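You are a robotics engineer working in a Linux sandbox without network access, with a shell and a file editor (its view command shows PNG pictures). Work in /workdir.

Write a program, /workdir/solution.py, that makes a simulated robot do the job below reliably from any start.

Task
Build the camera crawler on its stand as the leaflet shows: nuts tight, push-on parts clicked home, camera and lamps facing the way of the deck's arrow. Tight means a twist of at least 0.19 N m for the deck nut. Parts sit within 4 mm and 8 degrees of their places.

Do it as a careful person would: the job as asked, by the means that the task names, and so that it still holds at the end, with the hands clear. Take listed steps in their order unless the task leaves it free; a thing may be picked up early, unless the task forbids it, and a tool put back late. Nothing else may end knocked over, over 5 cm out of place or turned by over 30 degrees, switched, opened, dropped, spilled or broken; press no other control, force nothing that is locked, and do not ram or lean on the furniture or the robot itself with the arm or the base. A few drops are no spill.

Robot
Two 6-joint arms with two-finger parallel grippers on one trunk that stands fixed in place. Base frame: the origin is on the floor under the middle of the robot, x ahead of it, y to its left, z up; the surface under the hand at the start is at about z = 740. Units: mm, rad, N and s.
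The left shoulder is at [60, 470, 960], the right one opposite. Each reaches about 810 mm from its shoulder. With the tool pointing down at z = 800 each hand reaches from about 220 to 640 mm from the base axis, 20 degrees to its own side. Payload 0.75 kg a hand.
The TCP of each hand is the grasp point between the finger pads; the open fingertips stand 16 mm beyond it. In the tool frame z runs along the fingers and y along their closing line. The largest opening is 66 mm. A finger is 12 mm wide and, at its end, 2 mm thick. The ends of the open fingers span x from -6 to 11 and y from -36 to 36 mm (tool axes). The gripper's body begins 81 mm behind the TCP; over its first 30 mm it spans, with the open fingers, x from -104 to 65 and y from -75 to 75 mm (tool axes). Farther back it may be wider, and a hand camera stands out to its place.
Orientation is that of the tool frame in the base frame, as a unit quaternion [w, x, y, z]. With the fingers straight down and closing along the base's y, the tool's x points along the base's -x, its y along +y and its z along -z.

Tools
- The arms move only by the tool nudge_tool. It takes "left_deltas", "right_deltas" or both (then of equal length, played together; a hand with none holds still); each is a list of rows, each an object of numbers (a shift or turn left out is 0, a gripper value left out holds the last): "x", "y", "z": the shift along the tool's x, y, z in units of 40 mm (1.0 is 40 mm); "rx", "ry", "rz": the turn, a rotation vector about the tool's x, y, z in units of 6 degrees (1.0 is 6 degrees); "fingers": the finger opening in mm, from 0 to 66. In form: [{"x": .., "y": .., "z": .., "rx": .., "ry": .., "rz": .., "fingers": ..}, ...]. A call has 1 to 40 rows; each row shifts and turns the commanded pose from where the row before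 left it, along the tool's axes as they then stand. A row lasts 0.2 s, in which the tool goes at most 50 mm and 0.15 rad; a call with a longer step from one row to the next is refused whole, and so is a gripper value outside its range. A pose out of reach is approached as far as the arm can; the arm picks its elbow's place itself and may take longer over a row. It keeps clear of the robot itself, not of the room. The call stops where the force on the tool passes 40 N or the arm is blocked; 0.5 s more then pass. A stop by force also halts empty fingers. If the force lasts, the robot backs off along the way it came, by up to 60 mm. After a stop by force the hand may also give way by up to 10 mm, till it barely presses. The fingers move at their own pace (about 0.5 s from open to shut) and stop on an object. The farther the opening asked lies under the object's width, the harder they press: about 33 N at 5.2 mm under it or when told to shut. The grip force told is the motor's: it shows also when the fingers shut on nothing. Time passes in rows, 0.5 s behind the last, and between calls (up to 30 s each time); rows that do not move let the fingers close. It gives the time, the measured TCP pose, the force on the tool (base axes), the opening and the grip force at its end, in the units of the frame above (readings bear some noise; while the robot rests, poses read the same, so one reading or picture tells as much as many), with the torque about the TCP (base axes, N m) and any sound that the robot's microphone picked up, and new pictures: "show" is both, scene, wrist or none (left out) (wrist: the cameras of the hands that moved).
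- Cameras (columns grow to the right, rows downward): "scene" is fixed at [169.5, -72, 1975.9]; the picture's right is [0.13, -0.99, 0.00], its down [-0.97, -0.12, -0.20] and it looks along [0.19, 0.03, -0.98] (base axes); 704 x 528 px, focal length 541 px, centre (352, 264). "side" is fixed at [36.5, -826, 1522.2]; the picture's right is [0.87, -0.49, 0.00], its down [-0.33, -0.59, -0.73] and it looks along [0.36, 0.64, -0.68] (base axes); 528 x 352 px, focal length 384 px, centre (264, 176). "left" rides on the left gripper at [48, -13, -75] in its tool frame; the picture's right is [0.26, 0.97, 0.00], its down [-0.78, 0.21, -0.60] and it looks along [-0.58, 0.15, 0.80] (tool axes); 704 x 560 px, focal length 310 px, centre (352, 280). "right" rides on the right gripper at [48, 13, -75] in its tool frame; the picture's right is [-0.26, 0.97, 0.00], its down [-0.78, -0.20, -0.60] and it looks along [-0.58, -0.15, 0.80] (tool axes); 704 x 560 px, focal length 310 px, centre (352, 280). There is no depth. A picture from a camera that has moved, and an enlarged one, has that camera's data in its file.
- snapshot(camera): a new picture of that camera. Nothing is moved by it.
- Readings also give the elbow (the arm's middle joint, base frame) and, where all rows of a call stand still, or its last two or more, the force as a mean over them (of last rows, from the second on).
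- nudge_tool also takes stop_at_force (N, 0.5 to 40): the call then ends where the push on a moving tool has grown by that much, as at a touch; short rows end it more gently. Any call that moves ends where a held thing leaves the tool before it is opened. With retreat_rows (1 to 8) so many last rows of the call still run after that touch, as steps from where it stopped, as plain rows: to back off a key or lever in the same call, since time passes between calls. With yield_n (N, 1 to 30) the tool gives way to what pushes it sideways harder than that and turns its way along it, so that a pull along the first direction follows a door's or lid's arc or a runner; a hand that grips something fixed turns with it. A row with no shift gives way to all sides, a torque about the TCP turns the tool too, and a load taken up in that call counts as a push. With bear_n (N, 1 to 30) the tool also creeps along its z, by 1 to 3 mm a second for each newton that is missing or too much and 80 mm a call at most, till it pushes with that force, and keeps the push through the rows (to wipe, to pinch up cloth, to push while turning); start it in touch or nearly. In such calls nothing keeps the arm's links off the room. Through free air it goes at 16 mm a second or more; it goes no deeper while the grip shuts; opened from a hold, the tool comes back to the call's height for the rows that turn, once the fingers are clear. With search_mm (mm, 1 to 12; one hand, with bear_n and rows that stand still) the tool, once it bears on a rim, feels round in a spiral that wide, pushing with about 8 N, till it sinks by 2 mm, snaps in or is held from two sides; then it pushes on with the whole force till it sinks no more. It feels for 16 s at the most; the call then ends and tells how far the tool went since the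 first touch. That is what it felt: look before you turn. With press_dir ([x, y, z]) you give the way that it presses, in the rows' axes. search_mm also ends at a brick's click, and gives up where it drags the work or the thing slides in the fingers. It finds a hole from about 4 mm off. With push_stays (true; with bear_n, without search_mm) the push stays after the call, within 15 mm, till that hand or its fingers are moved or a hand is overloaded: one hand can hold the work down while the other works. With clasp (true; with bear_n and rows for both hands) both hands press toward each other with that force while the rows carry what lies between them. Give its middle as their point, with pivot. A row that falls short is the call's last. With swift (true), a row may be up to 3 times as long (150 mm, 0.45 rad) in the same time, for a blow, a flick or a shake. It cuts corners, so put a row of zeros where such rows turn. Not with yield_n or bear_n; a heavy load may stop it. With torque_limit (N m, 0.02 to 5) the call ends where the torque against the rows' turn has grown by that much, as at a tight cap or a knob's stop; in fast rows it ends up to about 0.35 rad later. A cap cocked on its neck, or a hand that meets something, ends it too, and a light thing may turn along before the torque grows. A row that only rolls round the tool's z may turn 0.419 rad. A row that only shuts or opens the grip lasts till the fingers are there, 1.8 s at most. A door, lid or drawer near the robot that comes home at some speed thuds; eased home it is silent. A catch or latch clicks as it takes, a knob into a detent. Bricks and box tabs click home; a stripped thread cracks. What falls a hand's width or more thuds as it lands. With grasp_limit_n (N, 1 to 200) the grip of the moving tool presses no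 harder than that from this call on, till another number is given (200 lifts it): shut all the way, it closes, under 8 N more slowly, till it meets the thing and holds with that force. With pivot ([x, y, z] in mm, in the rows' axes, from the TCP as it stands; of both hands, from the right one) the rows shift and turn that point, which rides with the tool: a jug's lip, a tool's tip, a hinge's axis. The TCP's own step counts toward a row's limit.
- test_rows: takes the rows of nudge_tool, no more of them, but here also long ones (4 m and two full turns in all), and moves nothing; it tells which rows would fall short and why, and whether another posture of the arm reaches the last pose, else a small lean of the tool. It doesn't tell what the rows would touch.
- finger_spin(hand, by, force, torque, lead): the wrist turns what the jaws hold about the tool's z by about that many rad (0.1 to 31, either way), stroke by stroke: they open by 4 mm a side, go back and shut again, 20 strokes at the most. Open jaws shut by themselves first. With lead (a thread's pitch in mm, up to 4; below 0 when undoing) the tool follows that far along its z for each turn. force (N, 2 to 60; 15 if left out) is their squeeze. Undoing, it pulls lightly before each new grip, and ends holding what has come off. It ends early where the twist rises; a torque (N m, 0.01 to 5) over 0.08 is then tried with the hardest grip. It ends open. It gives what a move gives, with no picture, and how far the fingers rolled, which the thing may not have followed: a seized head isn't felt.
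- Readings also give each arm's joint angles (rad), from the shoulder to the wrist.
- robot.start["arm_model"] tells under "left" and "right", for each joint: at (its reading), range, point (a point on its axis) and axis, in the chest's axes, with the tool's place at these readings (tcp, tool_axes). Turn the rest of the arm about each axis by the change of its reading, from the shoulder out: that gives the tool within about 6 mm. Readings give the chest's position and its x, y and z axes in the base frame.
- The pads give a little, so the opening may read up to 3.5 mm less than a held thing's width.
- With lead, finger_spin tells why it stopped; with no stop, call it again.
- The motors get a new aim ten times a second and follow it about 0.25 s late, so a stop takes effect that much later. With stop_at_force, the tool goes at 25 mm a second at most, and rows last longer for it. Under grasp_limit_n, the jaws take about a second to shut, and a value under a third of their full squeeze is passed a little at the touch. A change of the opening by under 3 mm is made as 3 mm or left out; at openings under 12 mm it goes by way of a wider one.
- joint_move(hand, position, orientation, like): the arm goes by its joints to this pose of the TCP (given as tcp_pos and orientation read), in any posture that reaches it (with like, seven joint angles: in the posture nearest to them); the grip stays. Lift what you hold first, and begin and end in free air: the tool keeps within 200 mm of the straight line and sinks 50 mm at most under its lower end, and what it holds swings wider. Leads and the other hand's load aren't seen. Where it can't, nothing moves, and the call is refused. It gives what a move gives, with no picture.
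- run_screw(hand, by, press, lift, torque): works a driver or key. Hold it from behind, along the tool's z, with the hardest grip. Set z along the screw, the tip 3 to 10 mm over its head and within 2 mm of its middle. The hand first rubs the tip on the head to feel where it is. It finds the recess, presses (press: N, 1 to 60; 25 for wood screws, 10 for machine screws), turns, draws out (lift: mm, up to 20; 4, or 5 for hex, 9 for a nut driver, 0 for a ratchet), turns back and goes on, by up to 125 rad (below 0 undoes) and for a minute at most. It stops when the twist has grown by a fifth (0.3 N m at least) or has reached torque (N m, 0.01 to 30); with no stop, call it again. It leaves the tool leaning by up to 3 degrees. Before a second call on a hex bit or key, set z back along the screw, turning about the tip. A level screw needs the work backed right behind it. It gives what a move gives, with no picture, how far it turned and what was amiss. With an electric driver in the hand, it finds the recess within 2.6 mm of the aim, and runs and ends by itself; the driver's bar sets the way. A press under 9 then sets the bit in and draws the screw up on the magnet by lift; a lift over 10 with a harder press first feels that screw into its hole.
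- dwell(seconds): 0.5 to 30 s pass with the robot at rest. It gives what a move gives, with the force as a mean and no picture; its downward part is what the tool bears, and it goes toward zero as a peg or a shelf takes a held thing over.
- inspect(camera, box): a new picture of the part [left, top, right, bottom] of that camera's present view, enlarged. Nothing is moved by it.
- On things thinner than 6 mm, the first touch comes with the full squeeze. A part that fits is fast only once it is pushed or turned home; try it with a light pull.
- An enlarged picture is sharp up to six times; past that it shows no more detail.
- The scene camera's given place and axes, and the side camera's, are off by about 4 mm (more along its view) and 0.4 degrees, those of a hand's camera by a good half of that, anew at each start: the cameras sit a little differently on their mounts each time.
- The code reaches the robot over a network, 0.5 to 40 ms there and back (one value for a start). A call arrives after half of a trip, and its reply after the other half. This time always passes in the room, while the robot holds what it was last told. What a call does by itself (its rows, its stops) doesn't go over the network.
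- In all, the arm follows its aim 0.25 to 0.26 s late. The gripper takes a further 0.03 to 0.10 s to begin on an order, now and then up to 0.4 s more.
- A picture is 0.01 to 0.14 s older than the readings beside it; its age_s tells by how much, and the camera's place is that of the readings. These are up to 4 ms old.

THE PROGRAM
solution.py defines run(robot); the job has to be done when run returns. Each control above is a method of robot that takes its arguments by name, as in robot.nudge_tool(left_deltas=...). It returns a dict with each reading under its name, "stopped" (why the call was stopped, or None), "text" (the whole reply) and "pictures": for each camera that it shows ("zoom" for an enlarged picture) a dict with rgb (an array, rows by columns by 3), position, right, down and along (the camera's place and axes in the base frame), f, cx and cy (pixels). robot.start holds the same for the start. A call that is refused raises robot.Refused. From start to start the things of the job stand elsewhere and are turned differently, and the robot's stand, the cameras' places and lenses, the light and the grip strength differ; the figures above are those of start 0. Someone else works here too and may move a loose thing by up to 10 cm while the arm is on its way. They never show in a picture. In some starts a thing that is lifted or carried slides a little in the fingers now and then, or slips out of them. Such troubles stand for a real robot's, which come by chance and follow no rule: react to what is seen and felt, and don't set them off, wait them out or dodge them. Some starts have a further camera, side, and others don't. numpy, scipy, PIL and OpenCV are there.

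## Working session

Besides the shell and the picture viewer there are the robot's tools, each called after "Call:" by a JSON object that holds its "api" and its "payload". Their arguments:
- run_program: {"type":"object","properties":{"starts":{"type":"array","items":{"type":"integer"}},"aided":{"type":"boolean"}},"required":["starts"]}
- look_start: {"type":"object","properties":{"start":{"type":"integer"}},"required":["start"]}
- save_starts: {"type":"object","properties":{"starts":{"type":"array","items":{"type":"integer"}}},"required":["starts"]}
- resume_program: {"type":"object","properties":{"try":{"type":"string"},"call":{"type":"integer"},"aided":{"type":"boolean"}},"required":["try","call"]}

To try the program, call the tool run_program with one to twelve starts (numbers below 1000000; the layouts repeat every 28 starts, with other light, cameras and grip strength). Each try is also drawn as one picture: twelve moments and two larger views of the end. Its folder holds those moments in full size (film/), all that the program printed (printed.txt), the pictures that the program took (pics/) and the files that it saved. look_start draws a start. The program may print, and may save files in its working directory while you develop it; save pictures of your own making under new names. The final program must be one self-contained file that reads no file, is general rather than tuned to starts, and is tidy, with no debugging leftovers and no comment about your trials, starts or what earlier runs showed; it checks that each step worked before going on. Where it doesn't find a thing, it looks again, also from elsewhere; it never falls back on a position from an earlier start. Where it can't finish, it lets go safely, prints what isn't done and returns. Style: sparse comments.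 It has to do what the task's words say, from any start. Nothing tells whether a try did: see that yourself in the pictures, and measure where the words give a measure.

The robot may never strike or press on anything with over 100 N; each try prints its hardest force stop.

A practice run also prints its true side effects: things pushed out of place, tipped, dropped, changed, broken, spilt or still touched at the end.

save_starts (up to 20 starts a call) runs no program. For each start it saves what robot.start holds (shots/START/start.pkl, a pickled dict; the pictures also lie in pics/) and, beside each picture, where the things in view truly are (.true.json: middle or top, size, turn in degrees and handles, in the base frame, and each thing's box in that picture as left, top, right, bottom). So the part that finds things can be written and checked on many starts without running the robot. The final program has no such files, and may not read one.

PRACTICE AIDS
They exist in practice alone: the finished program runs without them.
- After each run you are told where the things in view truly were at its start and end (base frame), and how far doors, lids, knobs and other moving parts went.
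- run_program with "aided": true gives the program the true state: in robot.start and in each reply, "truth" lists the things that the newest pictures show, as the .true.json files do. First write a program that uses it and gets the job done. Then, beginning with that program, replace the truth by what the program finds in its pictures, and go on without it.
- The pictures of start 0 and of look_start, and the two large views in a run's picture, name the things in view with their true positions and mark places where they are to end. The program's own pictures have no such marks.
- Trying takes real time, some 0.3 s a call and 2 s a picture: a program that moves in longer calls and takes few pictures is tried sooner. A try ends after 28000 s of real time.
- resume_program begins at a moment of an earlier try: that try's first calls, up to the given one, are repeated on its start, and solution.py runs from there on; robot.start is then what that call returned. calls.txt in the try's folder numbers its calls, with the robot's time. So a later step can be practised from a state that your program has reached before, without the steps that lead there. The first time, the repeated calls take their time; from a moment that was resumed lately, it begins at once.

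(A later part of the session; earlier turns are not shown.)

```bash
cd /workdir/dev; cat p7_plan.py
```

```text
# ---------------------------------------------------------------- planning

RELAY = 7.0
SWING = 75.0
TABS = np.array([(i * 44, j * 32.4, 54.4) for i, j in grid(BOTH, BOTH)])
SKEWS = (0, -15, 15, -30, 30)
HELD_ABOVE = {BUMPER: 14.0, NUT: 6.0}


class Seat(Thing):
    """A part in its place on the crawler; depth is how far it goes into what takes it."""

    def __init__(self, step, kind, base, place, depth):
        super().__init__(kind, base.T @ place)
        self.on_stand = base.on_stand @ place if isinstance(base, Seat) else place
        self.step, self.base, self.depth = step, base, depth
        self.push_on, self.filled, self.fast, self.done = step > 6, False, False, False

    @property
    def entry(self):
        return self.T @ shift(z=HELD_ABOVE.get(self.kind, 0))


def seats_on(stand):
    chassis = Seat(2, CHASSIS, stand, shift(z=46), 10)
    deck = Seat(5, DECK, chassis, shift(z=43.8), 17.5)
    return [chassis,
            *(Seat(3, WHEEL, chassis, shift(i * 78, j * 25, 24) @ turn(EZ, 90 - 90 * j), 16) for i in BOTH for j in BOTH),
            Seat(4, BATTERY, chassis, shift(z=27.5), 12),
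            *(Seat(4, BUMPER, chassis, shift(i * 113, 0, 10), 15.5) for i in BOTH),
            deck,
            *(Seat(6, NUT, deck, shift(i * 50, 0, 4), 13.5) for i in BOTH),
            Seat(7, RECEIVER, deck, shift(-83, 0, 16), 6),
            Seat(7, CAMERA, deck, shift(z=4), 18),
            *(Seat(8, LAMP, deck, shift(82, j * 30, 4), 11) for j in BOTH),
            *(Seat(9, ANTENNA, deck, shift(-86, j * 38, 4), 11.5) for j in BOTH),
            *(Seat(10, BAR, deck, shift(0, j * 40, 4), 11.2) for j in BOTH)]


def block_points(xs, ys, zs, pitch):
    axes = [np.linspace(a, b, 2 + int(abs(b - a) / pitch)) for a, b in (xs, ys, zs)]
    points = np.array(list(itertools.product(*axes)))
    return points[((points == points.min(0)) | (points == points.max(0))).any(1)]


BODY = np.vstack([block_points((-28, 28), (-76, 76), (-112, -81), 14), block_points((28, 66), (-30, 30), (-115, -62), 14),
                  block_points((-106, -55), (-26, 26), (-153, -92), 14), block_points((-40, 40), (-40, 40), (-235, -112), 22)])


@lru_cache
def finger_points(opening):
    points = []
    for back in (0, 3, 6, 10, 14, 19, 25, 32, 40, 50, 60, 72, 84, 96):
        xs = np.linspace(max(-1.6 - 0.37 * back, -27), min(9 + 0.2 * back, 23) + 10 * (55 < back < 75), 4 + back // 14)
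        ys = np.linspace(min(0.09 * back, 5), min(1.6 + 0.47 * back, 28), 2 + back // 25)
        points += [(x, s * (opening / 2 + y), 16.5 - back) for x in xs for y in ys for s in BOTH]
    return np.array(points)


def spread_out(poses, points):
    return points @ np.swapaxes(poses[..., :3, :3], -1, -2) + poses[..., None, :3, 3]


def crowding(terrain, tools, opening):
    """The cost of how near the gripper comes to the terrain in these poses; infinite where it touches."""
    fingers, body = spread_out(tools, finger_points(round(opening))), spread_out(tools, BODY)
    cost = np.where((terrain.room(fingers, 1) > 1.2) & (terrain.room(body, 9) > 4), 0.0, np.inf)
    return cost + 2.0 * (terrain.room(fingers, 3) < 1.2) + 0.6 * (terrain.room(fingers, 6) < 1.2) + (terrain.room(body, 18) < 12)


def strain(arm, tools, lift=0.0):
    """The cost of the arm's posture for these poses; infinite where it can't take them, or can't rise so far from them."""
    q = inverse(arm.side, tools) - arm.offsets
    bend, wrist = q[..., 2] - ELBOW_BEND, q[..., 4]
    tilt = np.arccos(np.clip(-tools[..., 2, 2], -1, 1))
    cost = 2.2 * tilt ** 2 + 30 * np.maximum(0.6 - bend, 0) ** 2 + 25 * np.maximum(0.6 - wrist, 0) ** 2 + 0.02 * q[..., 5] ** 2
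    able = (bend > 0.3) & (bend < 2.45) & (wrist > 0.3) & (wrist < 2.05) & (np.abs(q[..., 3]) < 2) & (np.abs(q[..., 5]) < 2.92)
    if lift:
        q = inverse(arm.side, shift(z=lift) @ tools) - arm.offsets
        able &= (q[..., 2] - ELBOW_BEND > 0.22) & (q[..., 4] > 0.22) & (np.abs(q[..., 5]) < 3)
    return np.where(able, cost, np.inf)


def raised(arm, T, height):
    """The pose lifted, and drawn in or stood up as far as the arm then needs."""
    T = shift(z=height) @ T
    out = unit((T[:3, 3] - shoulder(arm.side)) * (1, 1, 0))
    for _ in range(60):
        q = inverse(arm.side, T) - arm.offsets
        if not q[2] - ELBOW_BEND > 0.28:
            T = frame(-4 * out) @ T
        elif q[4] < 0.28 or abs(q[3]) > 2.1:
            T = moved(T, np.r_[0, 0, 0, np.cross(EZ, out) * 0.04])
        else:
            break
    return T


@lru_cache(maxsize=None)
def clears(kind, hold, opening, up):
    """Whether the open gripper, at this pose on the thing, clears the thing itself, also on its way up."""
    points = apply(np.reshape(hold, (4, 4)), np.vstack([finger_points(opening), BODY]))
    points = np.vstack([points + h * unit(up) for h in ((0, 8, 18, 30, 50) if any(up) else (0,))])
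    points = points[np.linalg.norm(points - kind.shape.middle, axis=1) < kind.shape.reach + 3]
    return bool(len(points) == 0 or kind.shape.distance(points).min() > 0.9)


@lru_cache
def sound_grips(kind):
    return np.array([clears(kind, tuple(T.ravel()), round(width + 3), (0, 0, 0)) for T, width in zip(kind.grips, kind.widths)])


def way_up(tool):
    """The way out of a grip: upward, square to the closing line."""
    return unit(EZ - tool[2, 1] * tool[:3, 1])


def grips_at(kind, places, skews=(0,)):
    """For each way to hold a thing at these places from above: the place, the grip, the thing's pose, the tool's and a cost.
    Skewed fingers turn the thing as they shut."""
    parts = (np.array(places).reshape(-1, 1, 4, 4) @ kind.twins).reshape(-1, 4, 4)
    rise = np.einsum("pi,gij->pgj", parts[:, 2, :3], kind.grips[:, :3, :3])
    p, g = np.nonzero((rise[..., 2] < 0.1) & (np.abs(rise[..., 1]) < 0.62) & sound_grips(kind))
    p, g, skew = np.repeat(p, len(skews)), np.repeat(g, len(skews)), np.tile(skews, len(p))
    tools = parts[p] @ kind.grips[g] @ frame(PAD)
    tools[:, :3, :3] = Rotation.from_rotvec(np.outer(skew * DEG, EZ)).as_matrix() @ tools[:, :3, :3]
    tools = tools @ frame(-PAD)
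    corners = np.array([(x, y, z) for xs, ys, z in (((-1.6, 9), (-12, 12), 16.5), ((-28, 66), (-30, 30), -62),
                                                    ((-106, 28), (-30, 30), -92)) for x, y in grid(xs, ys)])
    k = (tools[:, 2, :3] @ corners.T + tools[:, 2, 3:]).min(1, initial=1e9) > TABLE + 1.5
    costs = 6 * tools[:, 2, 1] ** 2 + kind.grip_costs[g] + (skew / 14) ** 2
    return p[k] // len(kind.twins), g[k], parts[p[k]], tools[k], costs[k]


def access(terrain, kind, grip, part, tool, letting_go=False):
    """The cost of getting the open gripper to that grip or away from it, and the opening to do it with."""
    hold, up = tuple((inv(part) @ tool).round(2).ravel()), tuple(np.round(4 * way_up(tool) @ part[:3, :3]))
    poses, best = np.array([tool, frame(30 * way_up(tool)) @ tool]), (np.inf, WIDEST)
    for spare, cost in ((14, 0), (24, 0.1), (7, 0.7), (3.4, 1.5))[:3 + letting_go]:
        opening = round(min(WIDEST, kind.widths[grip] + spare))
        if cost < best[0]:
            cost += crowding(terrain, poses, opening).max()
            if cost < best[0] and clears(kind, hold, opening, up):
                best = cost, opening
    return best


Option = namedtuple("Option", "place arm grip part tool cost")


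class Options:
    """The ways in which the arms could hold a thing at some places, with costs that are checked when needed."""

    def __init__(self, arms, kind, places, terrain, seated=False, skews=(0,)):
        self.arms, self.kind, self.terrain, self.seated = arms, kind, terrain, seated
        place, grip, part, tool, costs = grips_at(kind, places, skews)
        costs = np.array([strain(arm, tool, 30) for arm in arms]) + costs
        self.arm, k = np.nonzero(np.isfinite(costs))
        self.place, self.grip, self.part, self.tool = place[k], grip[k], part[k], tool[k]
        self.cost, self.checked = costs[self.arm, k], np.zeros(len(k), bool)
        self.hold = self.arm * len(kind.grips) + self.grip

    def check(self, i):
        """Add the cost of crowding to that option, once; tells whether it rose."""
        if self.checked[i]:
            return False
        extra = access(self.terrain, self.kind, self.grip[i], self.part[i], self.tool[i], self.seated)[0]
        self.cost[i] += extra
        self.checked[i] = True
        return extra > 0

    def least(self):
        while len(self.cost) and self.check(self.cost.argmin()):
            pass
        return self.cost.min(initial=np.inf)

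    def by_hold(self):
        for i in np.flatnonzero(self.cost < self.least() + RELAY):
            self.check(i)
        return least_by(self.hold, len(self.arms) * len(self.kind.grips), self.cost)[0]

    def __getitem__(self, i):
        return Option(self.place[i], self.arms[self.arm[i]], self.grip[i], self.part[i], self.tool[i], self.cost[i])


def ways_to_take(arms, thing, terrain):
    options = Options(arms, thing.kind, [thing.T], terrain)
    if options.least() > 2.5 and thing.kind not in (NUT, ANTENNA, BAR):
        options = Options(arms, thing.kind, [thing.T], terrain, skews=SKEWS)
    return options


def least_by(group, count, costs):
    """For each group its least cost and the index that has it."""
    best, which = np.full(count, np.inf), np.zeros(count, int)
    np.minimum.at(best, group, costs)
    k = np.flatnonzero(costs == best[group])
    which[group[k]] = k
    return best, which


Route = namedtuple("Route", "cost pick put direct")


def best_route(start, goal, between=None, relays=(0,)):
    """The cheapest chain of grips from start to goal, by way of so many places between; gives its first leg."""
    holds = len(start.arms) * len(start.kind.grips)
    if between is None or not len(between.cost):
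        relays = [n for n in relays if n == 0]
    while len(start.cost) and relays:
        levels, rests = [least_by(goal.hold, holds, goal.cost)], [None]
        for _ in range(max(relays)):
            rests.append(least_by(between.place, between.place.max() + 1, between.cost + levels[-1][0][between.hold]))
            levels.append(least_by(between.hold, holds, RELAY + between.cost + rests[-1][0][between.place]))
        totals = np.array([start.cost + levels[n][0][start.hold] for n in relays])
        n, i = np.unravel_index(totals.argmin(), totals.shape)
        if not np.isfinite(totals[n, i]):
            break
        links, hold = [(start, i)], start.hold[i]
        for level in range(relays[n], 0, -1):
            down = levels[level][1][hold]
            up = rests[level][1][between.place[down]]
            links += [(between, down), (between, up)]
            hold = between.hold[up]
        links.append((goal, levels[0][1][hold]))
        if not any([options.check(k) for options, k in links]):
            return Route(totals[n, i], start[i], links[1][0][links[1][1]], relays[n] == 0)
    return None


def free_places(arms, kind, terrain, ground):
    """Poses on clear, level ground in which a thing of that kind can be put down."""
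    radius = max(np.linalg.norm(apply(rest, kind.shape.skin)[:, :2], axis=1).max() for rest in kind.lays)
    heights, spots = terrain.heights[::4, ::4], []
    for level in (TABLE, TABLE + 9):
        clear = 4 * cv2.distanceTransform(((np.abs(heights - level) < 1) & ground[::4, ::4]).astype(np.uint8), cv2.DIST_L2, 5)
        spots += [(*(AREA_LO + (4 * i, 4 * j)), level, clear[i, j]) for i, j in np.argwhere(clear > radius + 8)
                  if i % 3 == j % 3 == 0]
    if not spots:
        return []
    spots = np.array(spots)
    far = np.array([np.linalg.norm(spots[:, :2] - shoulder(arm.side)[:2], axis=1) for arm in arms])
    tight = 2.5 * np.maximum(radius + 45 - spots[:, 3], 0)
    picked = []
    for cost, count in ((far.max(0), 5), *((np.abs(d - 470) + 0.15 * far.max(0), 2) for d in far)):
        cost = cost + tight
        for _ in range(count):
            picked.append(spots[cost.argmin(), :3])
            cost[np.linalg.norm(spots[:, :2] - picked[-1][:2], axis=1) < 50] += 1000
    ways = []
    for way in (S @ rest for rest in kind.lays for S in spins(30)):
        if not ways or np.abs((way @ kind.twins)[:, None, :3, :3] - np.array(ways)[:, :3, :3]).max((2, 3)).min() > 0.02:
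            ways.append(way)
    return [frame(spot) @ way for spot in picked for way in ways]


def clear_path(arm, terrain, goal, opening):
    """Joint waypoints to the goal pose that keep the hand and its load off the terrain."""
    points = np.vstack([finger_points(round(max(opening, arm.width)))[::3], BODY])
    if arm.load:
        points = np.vstack([points, apply(arm.hold, arm.load.shape.skin[::3])])

    def room(a, b):
        n = 2 + int(np.abs((b - a) * (550, 500, 450, 250, 250, 120)).max() / 12)
        return terrain.room(spread_out(np.array([forward(arm.side, q) for q in np.linspace(a, b, n)]), points), 18).min()

    ends, best = ((arm.pose, arm.q), (goal, arm.solve(goal))), (-np.inf, None)
    for level in (0, 830, 870, 910, 950, 1000, 1060, 1130):
        ups = [inverse(arm.side, raised(arm, T, level - T[2, 3])) if level > T[2, 3] + 8 else q for T, q in ends]
        if not np.isnan(ups).any():
            path = [up for up, (_, q) in zip(ups, ends) if up is not q] + [ends[1][1]]
            best = max(best, (room(*ups), path), key=lambda b: b[0])
            if best[0] > 22:
                break
    if best[0] < -5:
        raise Trouble("there is no clear path")
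    return best[1]


def towed(T, tab, goals):
    """The stand's poses when that tab is drawn straight to each of the goals; it swings round like a trailer."""
    lever, ways = complex(*(T[:3, :3] @ tab)[:2]), (goals - apply(T, tab)[:2]) @ (1, 1j)
    before = np.angle(ways / lever)
    after = 2 * np.arctan(np.tan(before / 2) * np.exp(-abs(ways * lever) / (SWING ** 2 + abs(lever) ** 2)))
    poses = np.tile(T, (len(goals), 1, 1))
    poses[:, :3, :3] = Rotation.from_rotvec(np.outer(before - after, EZ)).as_matrix() @ T[:3, :3]
    poses[:, :2, 3] = goals - (poses[:, :3, :3] @ tab)[:, :2]
    return poses


def towing_way(T, tab, goal):
    start = apply(T, tab)[:2]
    return towed(T, tab, np.linspace(start, goal, 2 + int(norm(goal - start) / 20)))


def best_tow(arms, terrain, way, tab):
    """The arm, the grip and the tool's poses that draw the stand farthest along that way; None if it can't be brought to its end."""
    best = (np.inf, None)
    for _, grip, pose, tool, cost in zip(*grips_at(STAND, way[:1])):
        path = way @ inv(way[0]) @ tool
        for arm in arms if norm(apply(tool, PAD) - apply(way[0], tab)) < 5 else ():
            costs = cost + strain(arm, path, 25)
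            costs[1:][np.abs(np.diff(inverse(arm.side, path)[:, 5])) > 1] = np.inf
            if np.isfinite(costs[:2]).all():
                costs += access(terrain, STAND, grip, pose, tool)[0] + crowding(terrain, path, STAND.widths[grip] + 12)
                n = np.isfinite(np.cumsum(costs)).sum()
                if n >= min(4, len(way)):
                    best = min(best, (costs[:n].mean() + 20 * (1 - n / len(way)) + 5 * (n < len(way)), (arm, grip, path[:n])),
                               key=lambda b: b[0])
    done = best[1] and len(best[1][2])
    return best[1] if done and (done == len(way) or best_tow(arms, terrain, way[done - 1:], tab)) else None


def within(poses, points, xs, ys):
    """For each pose, whether any of the points lies over the rectangle of these half sizes round it."""
    local = (points[:, :2] - poses[:, None, :2, 3]) @ poses[:, :2, :2]
    return (np.abs(local) < (xs, ys)).all(-1).any(-1)


def best_station(arms, things, stand, ground):
    """The pose of the stand in which the arms can build the crawler with the least handling, and the tab that tows it there."""
    fixtures, parts = [t for t in things if t.kind in FIXTURES], [t for t in things if t.kind not in (*FIXTURES, STAND)]
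    goals = np.array(grid(range(250, 640, 18), range(-320, 400, 18)), float)
    stations = np.concatenate([[stand.T], *(towed(stand.T, tab, goals) for tab in TABS)])
    tabs = np.r_[TABS[:1], np.repeat(TABS, len(goals), 0)]
    foot = spread_out(stations, np.array([(x, y, 0) for x, y in grid(np.linspace(-85, 85, 9), (-48, 0, 48))]))
    free = (Terrain(fixtures).under(foot, 12) < TABLE + 1).all(1) & lookup(cv2.erode(ground, np.ones((25, 25))), foot).all(1)
    free[0] = True
    stations, tabs = stations[free], tabs[free]
    ways = stations[:, :3, 3] - stand.T[:3, 3]
    pushed = np.maximum(-(ways * (tabs @ stand.T[:3, :3].T)).sum(1), 0) / 55
    costs = np.tile(np.r_[0, 4 + np.linalg.norm(ways[1:], axis=1) / 100 + pushed[1:] / 25], 2)
    stations, tabs = np.r_[stations, stations @ turn(EZ, 180)], np.r_[tabs, tabs]
    picks = {}
    for part in parts:
        pick = ways_to_take(arms, part, Terrain([t for t in things if t is not part])).by_hold()
        picks.setdefault(part.kind, []).append(np.minimum(pick, RELAY + min(pick.min(), 10)))
        outline_points = apply(part.T, part.shape.skin[::1 + len(part.shape.skin) // 40])
        costs += (0.8 * RELAY + 30 * (pick.min() > 10)) * within(stations, outline_points, 150, 105)
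    model = Thing(STAND, shift(500, 0, TABLE))
    seats = seats_on(model)
    for n, seat in enumerate(seats):
        terrain = Terrain([model, *seats[:n]])
        _, grips, poses, tools, fixed = grips_at(seat.kind, [seat.entry])
        fixed += [access(terrain, seat.kind, *option, True)[0] if option[2][2, 2] < (-0.99 if seat.kind is NUT else -0.45) else np.inf
                  for option in zip(grips, poses, tools)]
        k, best = np.isfinite(fixed), np.full((len(picks.get(seat.kind, [0])), len(stations)), 100.0)
        for arm, holds in zip(arms, np.split(np.array(picks.get(seat.kind, [np.zeros(2 * len(seat.kind.grips))])), 2, 1)):
            put = strain(arm, stations[:, None] @ inv(model.T) @ tools[k], 30) + fixed[k]
            best = np.minimum(best, (put + holds[:, None, grips[k]]).min(2, initial=100))
        costs += best.mean(0)
    terrain, rim = Terrain(fixtures), np.array([(x, y, 0) for x, y in grid(np.linspace(-85, 85, 18), (-48, 48))])
    for i in np.argsort(costs):
        trace("station", stations[i], costs[i], costs.min())  #D
        if not (stations[i, :3, 3] - stand.T[:3, 3]).any():
            return stations[i], None
        way = towing_way(stand.T, tabs[i], apply(stations[i % (len(tabs) // 2)], tabs[i])[:2])
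        if (terrain.under(spread_out(way[2:], rim), 4) < TABLE + 1).all() and best_tow(arms, terrain, way, tabs[i]):
            return stations[i], (tabs[i], apply(way[-1], tabs[i])[:2])


class Bench:
    """What stands where on the table, and the ways to get each part to its seat."""

    def __init__(self, arms):
        self.arms, self.loose, self.seats, self.station, self.tow, self.ground = arms, [], [], None, None, None

    @property
    def stand(self):
        return next(t for t in self.loose if t.kind is STAND)

    @property
    def parts(self):
        return [t for t in self.loose if t.kind not in (*FIXTURES, STAND)]

    def things(self, *but):
        return [t for t in self.loose + [s for s in self.seats if s.filled] if t not in but]

    def plan_for(self, T):
        self.station = Thing(STAND, T)
        self.seats = seats_on(self.station)

    def move_crawler(self, T):
        self.stand.T = self.station.T = T
        for seat in self.seats:
            seat.T = T @ seat.on_stand

    def stand_way(self):
        return towing_way(self.stand.T, *self.tow) if self.tow else self.stand.T[None]

    def at_step(self, step, *but):
        """The terrain when the steps before this one are done."""
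        return Terrain([t for t in self.loose if t not in but and t.kind is not STAND] + [self.station] +
                       [s for s in self.seats if s.filled or s.step < step])

    def aside(self, thing):
        """The options to lay a thing down clear of the crawler and of the stand's way."""
        terrain = Terrain([t for t in self.loose if t is not thing] + [self.station, *self.seats] +
                          [Thing(STAND, T) for T in self.stand_way()[::2]])
        return Options(self.arms, thing.kind, free_places(self.arms, thing.kind, terrain, self.ground), terrain)

    def route(self, thing, seats, relays=(0, 1, 2)):
        """The best way for the thing to one of the seats; with no direct way among the relays, its first leg only clears it away."""
        start = ways_to_take(self.arms, thing, Terrain(self.things(thing)))
        goal = Options(self.arms, thing.kind, [s.entry for s in seats], self.at_step(seats[0].step, thing), True)
        route = best_route(start, goal) if 0 in relays else None
        if max(relays) and (route is None or route.cost > RELAY + 1):
            route = best_route(start, goal, self.aside(thing), relays)
        return route

    def in_the_way(self):
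        """The parts that the stand or the growing crawler would meet, or would keep the hands from."""
        way, found = self.stand_way(), []
        for part in self.parts:
            points, step = apply(part.T, part.shape.skin), max(s.step for s in self.seats if s.kind is part.kind)
            if len(way) > 2 and within(way, points, 99, 62).any() or within(way[-1:], points, 100, 60).any():
                found.append(part)
            elif step > 2 and within(way[-1:], points, 220, 190).any():
                terrain = self.at_step(step + 1, part)
                low = Terrain([s for s in self.seats if s.step <= step]).under(points, 12) > TABLE + 1
                now, then = (ways_to_take(self.arms, part, t).least() for t in (Terrain(self.things(part)), terrain))
                if low.any() or then > now + 4:
                    found.append(part)
        return found
```

```bash
cd /workdir/dev; cat p8_job.py
```

```text
# ---------------------------------------------------------------- the job

TIGHT = 0.27
CUBE = np.array(list(itertools.product(BOTH, repeat=3)), float)


def parked(side):
    p = np.array([70, 210.0 * SIDES[side], 1050])
    out = p - shoulder(side)
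    return frame(p, rot(EZ * np.arctan2(out[1], out[0])) @ rot(EY * np.pi))


def viewpoints(arm, terrain, point, distances):
    """Tool poses with the point in good view of the hand's camera, and their costs."""
    out = point - shoulder(arm.side)
    poses = np.array([frame(point, rot(EZ * np.arctan2(out[1], out[0]))) @ turn(EY, 180 - tilt) @ turn(EX, lean) @ S
                      @ shift(0.24 * d - 48, 0, 75 - 0.97 * d)
                      for tilt in range(-15, 76, 15) for lean in (-20, 0, 20) for S in spins(45) for d in distances])
    room = terrain.room(spread_out(poses, np.vstack([finger_points(WIDEST)[::4], BODY])), 18)
    costs = np.where(room > 25, strain(arm, poses), np.inf)
    return poses[np.isfinite(costs)], costs[np.isfinite(costs)]


def pinched(hand, T, mm, degrees):
    """Information on a held thing's pose T, known so well about the pads in the hand's axes."""
    A = np.kron(np.eye(2), hand[:3, :3].T) @ np.block([[np.eye(3), -skew(apply(hand, PAD) - T[:3, 3])], [np.zeros((3, 3)), np.eye(3)]])
    return A.T @ spread(mm, degrees) @ A


class Eyes(Bench):
    """Keeps the bench's picture of the table up to date."""

    def __init__(self, robot):
        super().__init__([Arm(robot, side) for side in SIDES])
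        self.robot, self.scene_error = robot, np.eye(4)

    def park(self, arm):
        if arm.miss(parked(arm.side)) > 40:
            arm.follow(clear_path(arm, Terrain(self.things(arm.load)), parked(arm.side), arm.opening))

    def travel(self, arm, T, opening=None):
        for other in self.arms:
            if other is not arm:
                self.park(other)
        arm.follow(clear_path(arm, Terrain(self.things(arm.load)), T, opening or 0), opening=opening)

    def overview(self):
        for arm in self.arms:
            self.park(arm)
        picture = self.robot.snapshot(camera="scene")["pictures"]["scene"]
        whole = View.of(picture, white_balance(View.of(picture)))
        uv = whole.pixels(np.array([(x, y, TABLE) for x, y in grid(range(240, 801, 20), range(-620, 861, 20))]))
        uv, size, tiles = uv[((uv > 0) & (uv < whole.size)).all(1)], whole.size / 3, []
        lo, hi = uv.min(0), np.maximum(uv.max(0), uv.min(0) + size)
        for corner in grid(*(np.linspace(a, b - s, int(np.ceil((b - a) / s))) for a, b, s in zip(lo, hi, size))):
            corner = np.minimum(corner, whole.size - size)
            if ((uv > corner) & (uv < corner + size)).all(1).sum() > 10:
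                box = [float(x) for x in np.r_[corner, corner + size]]
                tiles.append(View.of(self.robot.inspect(camera="scene", box=box)["pictures"]["zoom"]))
        view = mosaic(whole, tiles)
        view.T = view.T @ self.scene_error
        return view

    def around(self, view, thing):
        near = [t for t in self.things(thing) if t.kind not in FIXTURES
                and norm(t.middle - thing.middle) < t.shape.reach + thing.shape.reach + 80]
        return [(t.shape, t.T) for t in near] + view.hidden

    def survey(self):
        """Find with the scene camera whatever is not where it was."""
        view = self.overview()
        held = [arm.load for arm in self.arms]

        def stays(thing):
            if thing.kind in (*FIXTURES, STAND) or thing in held or isinstance(thing, Seat):
                return True
            found = seek(view, thing.shape, thing.T, spread(3, 2), self.around(view, thing), 4)
            trace("fit", "stays", view, thing, found)  #D
            return found.score > (0.5 if thing.kind is NUT else 0.35) and norm(gap(found.T, thing.T) * (1, 1, 1, 40, 40, 40)) < 6

        finder = Finder(view, [t for t in self.things() if stays(t)])
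        for kind in KINDS:
            missing = kind.count - sum(t.kind is kind for t in finder.known)
            if missing > 0:
                for thing in finder.find(kind, missing):
                    thing.vote(view)
        self.loose = [t for t in finder.known if not isinstance(t, Seat)]
        if self.ground is None:
            self.ground = finder.ground()
        trace("survey", view, self)  #D
        return view

    def calibrate(self, scene):
        """Look at the large things from many sides and work out how the arms and cameras truly stand."""
        big = [t for t in self.loose if t.kind in (STAND, RACK, BOARD, CHASSIS, DECK)]
        flat = [t for t in big if t.kind in (STAND, RACK, BOARD)]
        prior, eye = spread(25, 6), scene.T

        def sight(arm, view, thing, mm):
            view.T = arm.camera(view.joints) if arm else eye
            view.hidden = [(finger_shape(WIDEST), view.T @ inv(arm.mount))] if arm else []
            small = view.shrunk(thing.shape.reach / 200 / view.grain(thing.middle))
            found = seek(small, thing.shape, thing.T, prior, self.around(view, thing), mm, *[(-5, 0, 5), (-15, 0, 15)] * (mm > 20))
            trace("fit", "calib", view, thing, found)  #D
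            return [sighting(arm, view, thing, found, prior)] if found.score > 0.3 and found.count > 60 else []

        overhead, sightings, shots = [s for t in big for s in sight(None, scene, t, 4)], [], []
        for arm in self.arms:
            own = sorted((t for t in big if t.kind is not STAND), key=lambda t: -SIDES[arm.side] * t.middle[1])
            own = [t for t in own if t.kind is not BOARD and (t.kind is RACK) == (arm.side == "right")] or own[:1]
            taken, views = [], []
            for target in [self.stand, own[0], own[-1], self.stand, own[0], own[-1], self.stand]:
                for distances in ((220, 280), (340, 400), (480, 560)):
                    poses, costs = viewpoints(arm, Terrain(self.things()), target.middle, np.add(distances, target.shape.reach - 100))
                    if len(poses) > 12:
                        break
                if len(poses):
                    q = inverse(arm.side, poses) * (1, 1, 1, 1, 1, 0.5)
                    i = np.argmax(np.min([np.linalg.norm(q - p, axis=1) for p in taken] or [0 * costs], 0) - 0.5 * costs)
                    taken.append(q[i])
                    self.travel(arm, poses[i], WIDEST)
                    views.append(arm.picture())
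            gains = [g for g in map(white_balance, views) if (g != 1).any()]
            arm.gains = np.median(gains, axis=0) if gains else arm.gains
            views = [view.tinted(arm.gains) for view in views]
            arm.find_fingers(views)
            for n, view in enumerate(views):
                seen = [t for t in big if view.shows(t.middle, 40) and view.grain(t.middle) < 2]
                shots += [(arm, view, t) for t in seen]
                sightings += [s for t in seen for s in sight(arm, view, t, 40 if n < 3 else 15)]
                if n in (2, len(views) - 1):
                    calibrate(self.arms, overhead + sightings, flat)
        sightings = [s for shot in shots for s in sight(*shot, 5)]
        for arm in self.arms:
            if sum(s.arm is arm for s in sightings) < 4:
                raise Trouble(f"the {arm.side} hand's camera could not be calibrated")
        self.scene_error = calibrate(self.arms, overhead + sightings, flat)
        for thing in self.loose:
            if thing not in big:
                T = eye @ self.scene_error @ inv(eye) @ thing.T
                thing.T = next(S for S in (settled(thing.kind, T, self.terrain_of_fixtures(), eye[:3, 3]), T) if S is not None)

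    def terrain_of_fixtures(self):
        return Terrain([t for t in self.loose if t.kind in FIXTURES])

    def picture(self, arm, thing, mm):
        if arm.load:
            arm.load.T = arm.pose @ arm.hold
        return arm.picture((apply(thing.T, thing.shape.corners.reshape(-1, 1, 3)) + CUBE * mm).reshape(-1, 3))

    def look(self, arm, thing, mm=12):
        """Measure a loose thing with the hand's camera; tells whether it is there."""
        view = self.picture(arm, thing, mm + 4)
        others = self.around(view, thing)
        found = seek(view, thing.shape, thing.T, spread((mm, mm, 5), 8), others, mm, (0, -12, 12) if mm > 8 else (0,))
        T = settled(thing.kind, found.T, self.terrain_of_fixtures(), view.T[:3, 3])
        if T is not None:
            level = fit([view], thing.shape, T, spread((3, 3, 0.4), (0.5, 0.5, 5)), others, (6, 3))
            found = level if level.score > 0.85 * found.score else found
        trace("fit", "look", view, thing, found)  #D
        if found.score < 0.3 or found.count < 15:
            return False
        thing.T = found.T
        thing.vote(view, others)
        return True

    def make_sure(self, arm, thing):
        """Look from other sides until it is plain where the thing's label or lens is."""
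        for _ in range(2):
            if thing.sure:
                break
            poses, costs = viewpoints(arm, Terrain(self.things()), thing.middle, (170, 230, 300))
            if not len(poses):
                break
            sights = unit((poses @ arm.mount)[:, :3, 3] - thing.middle)
            rivals = np.array(lookalikes(thing.kind, thing.T))[np.argsort(-thing.votes)[:2]]
            facing = np.minimum(sights @ (rivals[:, :3, :3] @ MARKS[thing.kind].normal).T, 0.55).max(1)
            if facing.max() < 0.2:
                break
            self.travel(arm, poses[np.argmax(facing - 0.03 * costs)], WIDEST)
            self.look(arm, thing, 6)

    def look_in_hand(self, arm, mm, pivots=(0,)):
        thing = arm.load
        view = self.picture(arm, thing, mm + 2 + max(pivots) * DEG * thing.shape.reach)
        T, others = view.hand @ arm.hold, self.around(view, thing)
        round_grip = thing.kind in (NUT, ANTENNA, BAR)
        prior = pinched(view.hand, T, (mm, 0.4, mm), (2 * mm, 2 * mm, 2 * mm) if round_grip else (1.2, 2 * mm, 1.2))
        fits = [seek(view, thing.shape, view.hand @ frame(PAD) @ turn(EY, a) @ frame(-PAD) @ arm.hold, prior, others, mm) for a in pivots]
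        found = max(zip(fits, pivots), key=lambda f: f[0].score * (1 - 0.003 * abs(f[1])))[0]
        trace("fit", "held", view, thing, found, gap(arm.hold, inv(view.hand) @ found.T))  #D
        if found.score > 0.25:
            thing.T = found.T
            thing.vote(view, others)
            arm.hold = inv(view.hand) @ thing.T
        return found.score > 0.25

    def look_at_crawler(self, arm, base, mm):
        view = self.picture(arm, base, mm)
        view = view.shrunk(0.25 / view.grain(base.middle))
        others = self.around(view, self.stand if base is self.station else base)
        on_stand = np.eye(4) if base is self.station else base.on_stand
        level = frame((*base.T[:2, 3], TABLE + on_stand[2, 3])) @ turn(EZ, heading(base.T))
        found = seek(view, base.shape, level, spread((mm, mm, 0.4), (0.2, 0.2, mm / 2)), others, mm)
        trace("fit", "base", view, base, found, gap(level, found.T))  #D
        if found.score > 0.3 and found.count > 25:
            self.move_crawler(found.T @ inv(on_stand))
        return found.score > 0.3 and found.count > 25

    def vantage(self, thing, taken=()):
        """The arm and pose with the best slanting view of the thing, away from the lines of sight that were taken."""
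        terrain, choices = Terrain(self.things()), []
        for arm in self.arms:
            poses, costs = viewpoints(arm, terrain, thing.middle, np.add((110, 160, 260), thing.shape.reach))
            eyes = poses @ arm.mount
            sights = unit(eyes[:, :3, 3] - thing.middle)
            costs = 0.5 * costs + 12 * (sights[:, 2] - 0.75) ** 2 + np.linalg.norm(eyes[:, :3, 3] - thing.middle, axis=1) / 100
            costs += np.linalg.norm(poses[:, :3, 3] - arm.pose[:3, 3], axis=1) / 200 + sum(4 * (sights @ s > 0.85) for s in taken)
            for _ in range(min(6, len(costs))):
                i = costs.argmin()
                view = View(arm.lens.rgb, arm.lens.f, *arm.lens.centre, eyes[i])
                shown = outline(view, thing.shape, thing.T, self.around(view, thing)).weight.sum()
                choices.append((costs[i] - 3 * np.log(shown + 1), arm, poses[i], sights[i]))
                costs += 3 * (sights @ sights[i] > 0.93)
        if not choices:
            raise Trouble(f"there is no view of the {thing.kind.name}")
        return min(choices, key=lambda c: c[0])[1:]

    def look_at_seat(self, seat):
        """The pose of the part that should be on this seat; None if it isn't there."""
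        sights, best = [], Fit(None, 0.25, 0, None)
        while len(sights) < 3 and best.score < 0.45:
            arm, pose, sight = self.vantage(seat, sights)
            sights.append(sight)
            self.travel(arm, pose, WIDEST)
            self.look_at_crawler(arm, seat.base, 4)
            view = self.picture(arm, seat, seat.depth)
            others, fits = self.around(view, seat), []
            for height in np.linspace(0, seat.depth, 4):
                tilts = [turn(axis, a) for axis in (EX, EY) for a in (-12, 12) if 0 < height < seat.depth]
                for S in [np.eye(4)] + tilts:
                    T = seat.T @ shift(z=height)
                    fits.append(seek(view, seat.shape, T @ S, spread((1.2, 1.2, 4), (5, 5, 2) if height else 2), others, 3))
                if fits[0].score > 0.6:
                    break
            found = max(fits, key=lambda f: f.score * (1.1 if f is fits[0] else 1) * (f.count > 15))
            trace("fit", "seated", view, seat, found, gap(seat.T, found.T))  #D
            best = max(best, found._replace(T=inv(seat.T) @ found.T), key=lambda f: f.score)
        return best.T


class Job(Eyes):
    def over(self, arm, tool, least, opening=WIDEST):
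        """A pose well above the tool pose, with a good view of what is there."""
        tool = tool @ shift(z=-20)
        points = apply(tool, np.vstack([finger_points(opening), BODY]))
        return raised(arm, tool, max(least, 12 - Terrain(self.things(arm.load)).room(points, 6)))

    def approach(self, thing, plan):
        """Bring a hand over the thing and measure it, till the plan holds; gives the route and the tool's pose for the grip."""
        for attempt in range(5):
            route = plan()
            arm, before = route.pick.arm, thing.T
            self.travel(arm, self.over(arm, route.pick.tool, 25 + thing.shape.reach / 2), WIDEST)
            if not self.look(arm, thing):
                raise Trouble(f"the {thing.kind.name} is not where it was")
            step = thing.T @ inv(before)
            if not thing.sure and not attempt:
                self.make_sure(arm, thing)
            elif norm(gap(before, thing.T) * (1, 1, 1, 50, 50, 50)) < 5:
                part, tool = step @ route.pick.part, step @ route.pick.tool
                cost, opening = access(Terrain(self.things(thing)), thing.kind, route.pick.grip, part, tool)
                if np.isfinite(cost + strain(arm, tool)):
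                    return route, route.pick._replace(part=part, tool=tool), opening
        raise Trouble(f"the {thing.kind.name} can't be got at")

    def pinch(self, arm, tool, opening, width):
        up = way_up(tool)
        height = (arm.pose[:3, 3] - tool[:3, 3]) @ up
        arm.line(raised(arm, frame(30 * up) @ tool, max(height - 30, 0)), opening=opening)
        arm.reach(frame(30 * up) @ tool, 1.0, 3)
        for height in (18, 8, 0):
            arm.line(frame(height * up) @ tool, free=False)
            if (arm.pose[:3, 3] - tool[:3, 3]) @ up > height + 3.5:
                raise Trouble("the fingers met something")
            arm.learn()
        arm.reach(tool, 1.0, 1)
        arm.grip(0)
        trace("pinch", arm.width, width, gap(tool, arm.pose))  #D
        if not width - 4.5 < arm.width < width + 3:
            raise Trouble("the grip missed")

    def take(self, thing, plan):
        route, pick, opening = self.approach(thing, plan)
        arm, kind = pick.arm, thing.kind
        self.pinch(arm, pick.tool, opening, kind.widths[pick.grip])
        arm.load, arm.hold, arm.grip_index = thing, inv(kind.grips[pick.grip]), pick.grip
        arm.line(frame(30 * way_up(pick.tool)) @ pick.tool)
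        arm.line(raised(arm, arm.pose, 25))
        self.check_hold(arm, 4)
        return route

    def check_hold(self, arm, mm):
        if arm.width < arm.load.kind.widths[arm.grip_index] - 5:
            raise Trouble(f"the {arm.load.kind.name} slipped out")
        self.look_in_hand(arm, mm)

    def let_go(self, arm):
        thing, tool = arm.load, arm.pose
        thing.T = tool @ arm.hold
        opening = access(Terrain(self.things(thing)), thing.kind, arm.grip_index, thing.T, tool, True)[1]
        arm.grip(opening)
        arm.load = None
        self.withdraw(arm)

    def withdraw(self, arm):
        tool = arm.pose
        for height in (6, 30):
            arm.line(frame(height * way_up(tool)) @ tool)
        arm.line(raised(arm, arm.pose, 20))
        arm.anchor()

    def lay(self, arm, T):
        thing = arm.load
        self.travel(arm, raised(arm, T @ inv(arm.hold), 30))
        self.check_hold(arm, 2)

        def goal(height):
            return shift(z=height) @ T @ inv(arm.hold)

        arm.reach(goal(8), 1.5, 2)
        arm.line(goal(-0.5), free=False)
        self.let_go(arm)
        thing.T = T

    def drag(self):
        """Tow the stand to its station by one of its tabs."""
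        stand, tab = self.stand, self.tow[0]
        before = stand.T
        leg = best_tow(self.arms, Terrain(self.things(stand)), self.stand_way(), tab)
        if leg is None:
            raise Trouble("the stand can't be got at")
        arm, grip, path = leg
        self.travel(arm, self.over(arm, path[0], 60), WIDEST)
        if not self.look(arm, stand):
            raise Trouble("the stand is not where it was")
        hold, width = inv(before) @ path[0], STAND.widths[grip]
        self.pinch(arm, stand.T @ hold, width + 22, width)
        bias = arm.bias
        try:
            for _ in range(2 * len(path) + 4):
                way = towing_way(stand.T, tab, apply(path[-1], PAD)[:2])
                if norm(way[-1, :3, 3] - way[0, :3, 3]) < 5:
                    break
                arm.line(way[1] @ hold if len(way) < 3 else way[2] @ hold)
                stand.T = towed(stand.T, tab, apply(arm.pose, PAD)[None, :2])[0]
                trace("drag", gap(stand.T @ hold, arm.pose), arm.force, arm.width)  #D
                if arm.width < width - 4.5 or not self.look_at_stand(arm, tab):
                    raise Trouble("the stand's tab slipped out")
        finally:
            arm.bias = bias
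            arm.line(arm.pose, free=False)
            arm.grip(width + 22)
            arm.line(frame(25 * way_up(arm.pose)) @ arm.pose)
        self.travel(arm, self.over(arm, stand.T @ hold, 60), WIDEST)
        if not self.look(arm, stand):
            raise Trouble("the stand was lost from view")
        if norm(apply(stand.T, tab)[:2] - self.tow[1]) < 15:
            self.tow = None
            self.plan_for(STAND.twin_near(stand.T, self.station.T))

    def look_at_stand(self, arm, tab):
        stand, view = self.stand, arm.picture()
        pin = apply(stand.T, tab)
        found = max((fit([view.shrunk(2)], STAND.shape, stand.T, spread((6, 6, 0.5), (0.3, 0.3, 8)), self.around(view, stand),
                         start=frame(pin) @ turn(EZ, a) @ frame(-pin) @ stand.T) for a in (0, -4, 4, -8, 8)), key=lambda f: f.score)
        trace("fit", "tow", view, stand, found)  #D
        if found.score > 0.25:
            stand.T = found.T
        return found.score > 0.25

    def set_up(self):
        self.calibrate(self.survey())
        trace("checkpoint", self)  #D

    def place_stand(self):
        if self.station is None:
            T, self.tow = best_station(self.arms, self.loose, self.stand, self.ground)
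            self.plan_for(T)
        for _ in range(3):
            for thing in self.in_the_way():
                seats = [s for s in self.seats if s.kind is thing.kind]
                route = self.take(thing, lambda: self.route(thing, seats, (1, 2, 3)))
                self.lay(route.pick.arm, route.put.part)
                trace("checkpoint", self)  #D
        while self.tow:
            self.drag()
        self.placed = True
        trace("checkpoint", self)  #D

    def insert(self, arm, seat, twin):
        """Put the held part on its seat, as far as it goes in the fingers, and let go."""
        def goal(height, aside=(0, 0)):
            return seat.T @ shift(*aside, height) @ twin @ inv(arm.hold)

        def place():
            return (inv(seat.T) @ arm.pose @ arm.hold)[:3, 3] - twin[:3, 3]

        def tell(what):  #D
            trace("say", what, seat.kind.name, mmdeg(gap(seat.T @ twin, arm.pose @ arm.hold)), "F", arm.force, "w", arm.width, f"t {R.clock:.0f}")  #D

        floor = min(HELD_ABOVE.get(seat.kind, 0), seat.depth - 5.5)
        arm.snapped = False
        self.travel(arm, self.over(arm, goal(seat.depth + 10), 25, round(arm.width)))
        self.check_hold(arm, 4)
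        self.look_at_crawler(arm, seat.base, 6)
        arm.line(raised(arm, goal(seat.depth + 10), 25))
        for aside in ((0, 0), (0, 0), (2, 0), (-2, 0), (0, 2), (0, -2)):
            arm.reach(goal(seat.depth + 8), 1.0, 2)
            self.check_hold(arm, 2)
            self.look_at_crawler(arm, seat.base, 2)
            trace("relative", arm.load, seat)  #D
            arm.reach(goal(seat.depth + 3.5, aside), 0.5, 4, (arm.hold @ inv(twin))[:3, 3])
            trace("hover", self, seat, twin)  #D
            tell("hover")  #D
            while place()[2] > floor + 2:
                wanted = max(min(place()[2] - 5, seat.depth - 4), floor - 1)
                arm.line(goal(wanted, aside), free=False)
                tell(f"down {wanted:.0f}")  #D
                if place()[2] > max(wanted + 2.5, floor + 2):
                    arm.feel(8 if seat.kind in (BUMPER, BAR) else 12, 4)
                    tell("felt")  #D
                    break
            self.look_in_hand(arm, 3, (0, -7, 7, -15, 15))
            tell("seen")  #D
            if arm.snapped or place()[2] < max(floor + 2.5, seat.depth - 5) and norm(place()[:2]) < 4.5:
                break
            arm.line(shift(z=seat.depth + 8 - place()[2]) @ arm.pose)
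        else:
            raise Trouble(f"the {seat.kind.name} does not go on")
        if seat.push_on and not arm.snapped:
            tip = arm.hold[:3, 3]
            arm.press(5 if seat.kind is BAR else 25, tip, apply(goal(-5), tip)[2])
        part = arm.load
        self.let_go(arm)
        self.loose.remove(part)
        seat.filled, seat.fast = True, arm.snapped
        trace("checkpoint", self)  #D

    def handiest(self, tools, opening):
        """The arm and the one of these tool poses that suit each other best."""
        terrain, options = Terrain(self.things()), []
        for arm in self.arms:
            costs = strain(arm, tools, 30) + (arm.miss(parked(arm.side)) < 40)
            options += [(cost + crowding(terrain, tool, opening), arm, tool) for cost, tool in zip(costs, tools) if np.isfinite(cost)]
        cost, arm, tool = min(options, key=lambda o: o[0], default=(np.inf, None, None))
        if not np.isfinite(cost):
            raise Trouble("neither hand can get there")
        return arm, tool

    def pat(self, seat, off):
        """Press the part down with the fingertips; off is its pose over the seat."""
        opening, poses = PRESSES[seat.kind]
        top = apply(poses[0], TIP)
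        lift = max(apply(seat.T @ off, seat.shape.skin)[:, 2].max() - apply(seat.T, seat.shape.skin)[:, 2].max(), 0) + 8
        arm, tool = self.handiest(shift(z=lift) @ (seat.T @ seat.kind.twins[:24 if seat.kind in (NUT, ANTENNA) else 1, None] @ poses).reshape(-1, 4, 4), opening)
        self.travel(arm, raised(arm, tool, 25), opening)
        arm.reach(tool, 1.0, 3, TIP)
        arm.snapped = False
        arm.press(25 if seat.push_on else 5 if seat.kind is BUMPER else 9, TIP, apply(seat.T, top)[2] - 5)
        self.withdraw(arm)
        seat.fast = seat.fast or arm.snapped

    def tighten(self, seat):
        """Screw the nut down stroke by stroke, till its twist has grown enough."""
        tools = shift(z=6) @ seat.T @ np.array(spins(90)) @ shift(z=18 + PAD[2]) @ turn(EY, 180)
        arm, tool = self.handiest(shift(z=25) @ tools, 34)
        centre, drags = tool[:3, 3] - 25 * EZ, []
        self.travel(arm, tool, 34)
        try:
            for stroke in range(12):
                start = arm.solve(frame(centre - min(0.86 * stroke, 6) * EZ, tool[:3, :3]))
                start[5] = -2.75
                arm.follow([np.r_[arm.q[:5], start[5]]])
                arm.reach(forward(arm.side, start), 0.7, 3, PAD * EZ)
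                arm.grip(0)
                if not 20 < arm.width < 27:
                    raise Trouble("the nut is not between the fingers")
                places, near = [arm.pose[:3, 3]], False
                while arm.q[5] < 2.65:
                    twist = arm.roll(0.05 if near else min(1.38, 2.75 - arm.q[5]), torque_limit=0.4 if near else 0.12)
                    rise = twist - np.median(drags or [min(twist, 0.15)])
                    trace("say", "roll", arm.q[5], twist, rise, arm.width, gap(forward(arm.side, start), arm.pose)[:3], arm.reply["stopped"] is not None)  #D
                    if rise > TIGHT:
                        seat.fast = True
                        return
                    near = rise > 0.08 or bool(arm.reply["stopped"])
                    if not near:
                        drags.append(twist)
                        places.append(arm.pose[:3, 3])
                if len(places) == 5:
                    centre[:2] = np.mean(places, 0)[:2]
                arm.follow([arm.q], free=False)
                arm.grip(34)
        finally:
            arm.follow([arm.q], free=False)
            arm.grip(34)
            self.withdraw(arm)

    def finish(self, seat):
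        """See that the part on this seat is home and fast; else it is loose again."""
        for _ in range(3):
            off = self.look_at_seat(seat)
            trace("truth", seat)  #D
            if seat.fast:
                seat.done = True
                return
            if off is None:
                break
            high, lean = off[2, 3], angle(off[:3, 2], EZ)
            if seat.kind is NUT and high < 9:
                self.tighten(seat)
            elif not seat.push_on and high < 2.5 and lean < 4.5 and norm(off[:2, 3]) < 3.5:
                seat.done = True
                return
            else:
                self.pat(seat, off)
            trace("checkpoint", self)  #D
        off = self.look_at_seat(seat)
        if seat.fast:
            seat.done = True
            return
        seat.filled = False
        if off is not None:
            self.loose.append(Thing(seat.kind, seat.T @ off))
        raise Trouble(f"the {seat.kind.name} is not home")

    def fit_next(self, kind):
        seats = [s for s in self.seats if s.kind is kind and not s.filled]
        things = [t for t in self.parts if t.kind is kind]
        for relays in ((0,), (0, 1, 2)):
            routes = [(r.cost, n) for n, t in enumerate(things) for r in [self.route(t, seats, relays)] if r]
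            if routes and min(routes)[0] < RELAY + 1:
                break
        if not routes:
            raise Trouble(f"no {kind.name} can be got at")
        thing = things[min(routes)[1]]
        route = self.take(thing, lambda: self.route(thing, seats))
        if route.direct:
            seat = seats[route.put.place]
            self.insert(route.pick.arm, seat, inv(seat.entry) @ route.put.part)
        else:
            self.lay(route.pick.arm, route.put.part)

    def advance(self, kind):
        waiting = [s for s in self.seats if s.filled and not s.done]
        if waiting:
            self.finish(waiting[0])
        else:
            self.fit_next(kind)
        trace("checkpoint", self)  #D

    def recover(self):
        """Put down what is held, get the hands clear and look over the table."""
        for arm in self.arms:
            if arm.load and arm.width > arm.load.kind.widths[arm.grip_index] - 5:
                arm.line(raised(arm, arm.pose, 30))
                self.look_in_hand(arm, 6)
                self.lay(arm, self.place_for(arm))
            elif arm.miss(parked(arm.side)) > 40:
                arm.load = None
                arm.grip(min(arm.width + 10, WIDEST))
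                arm.line(raised(arm, arm.pose, 40))
        self.survey()

    def place_for(self, arm):
        """Where the held thing can be laid down as it is held."""
        thing, options = arm.load, self.aside(arm.load)
        parts = (np.array(free_places(self.arms, thing.kind, options.terrain, self.ground))[:, None] @ thing.kind.twins).reshape(-1, 4, 4)
        tools = parts @ inv(arm.hold)
        costs = strain(arm, tools, 30)
        for i in np.argsort(costs)[:np.isfinite(costs).sum()]:
            if crowding(options.terrain, tools[i], arm.width + 8) < 2:
                return parts[i]
        raise Trouble(f"there is no place for the {thing.kind.name}")

    def persist(self, action, tries=3):
        for _ in range(tries):
            try:
                return action()
            except Trouble as trouble:
                trace("trouble", trouble)  #D
                self.recover()
        raise Trouble("gave up")

    def build(self):
        if self.ground is None:
            self.set_up()
        if not getattr(self, "placed", False):
            self.persist(self.place_stand)
        for seat in self.seats:
            while not seat.done:
                self.persist(lambda: self.advance(seat.kind))
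```

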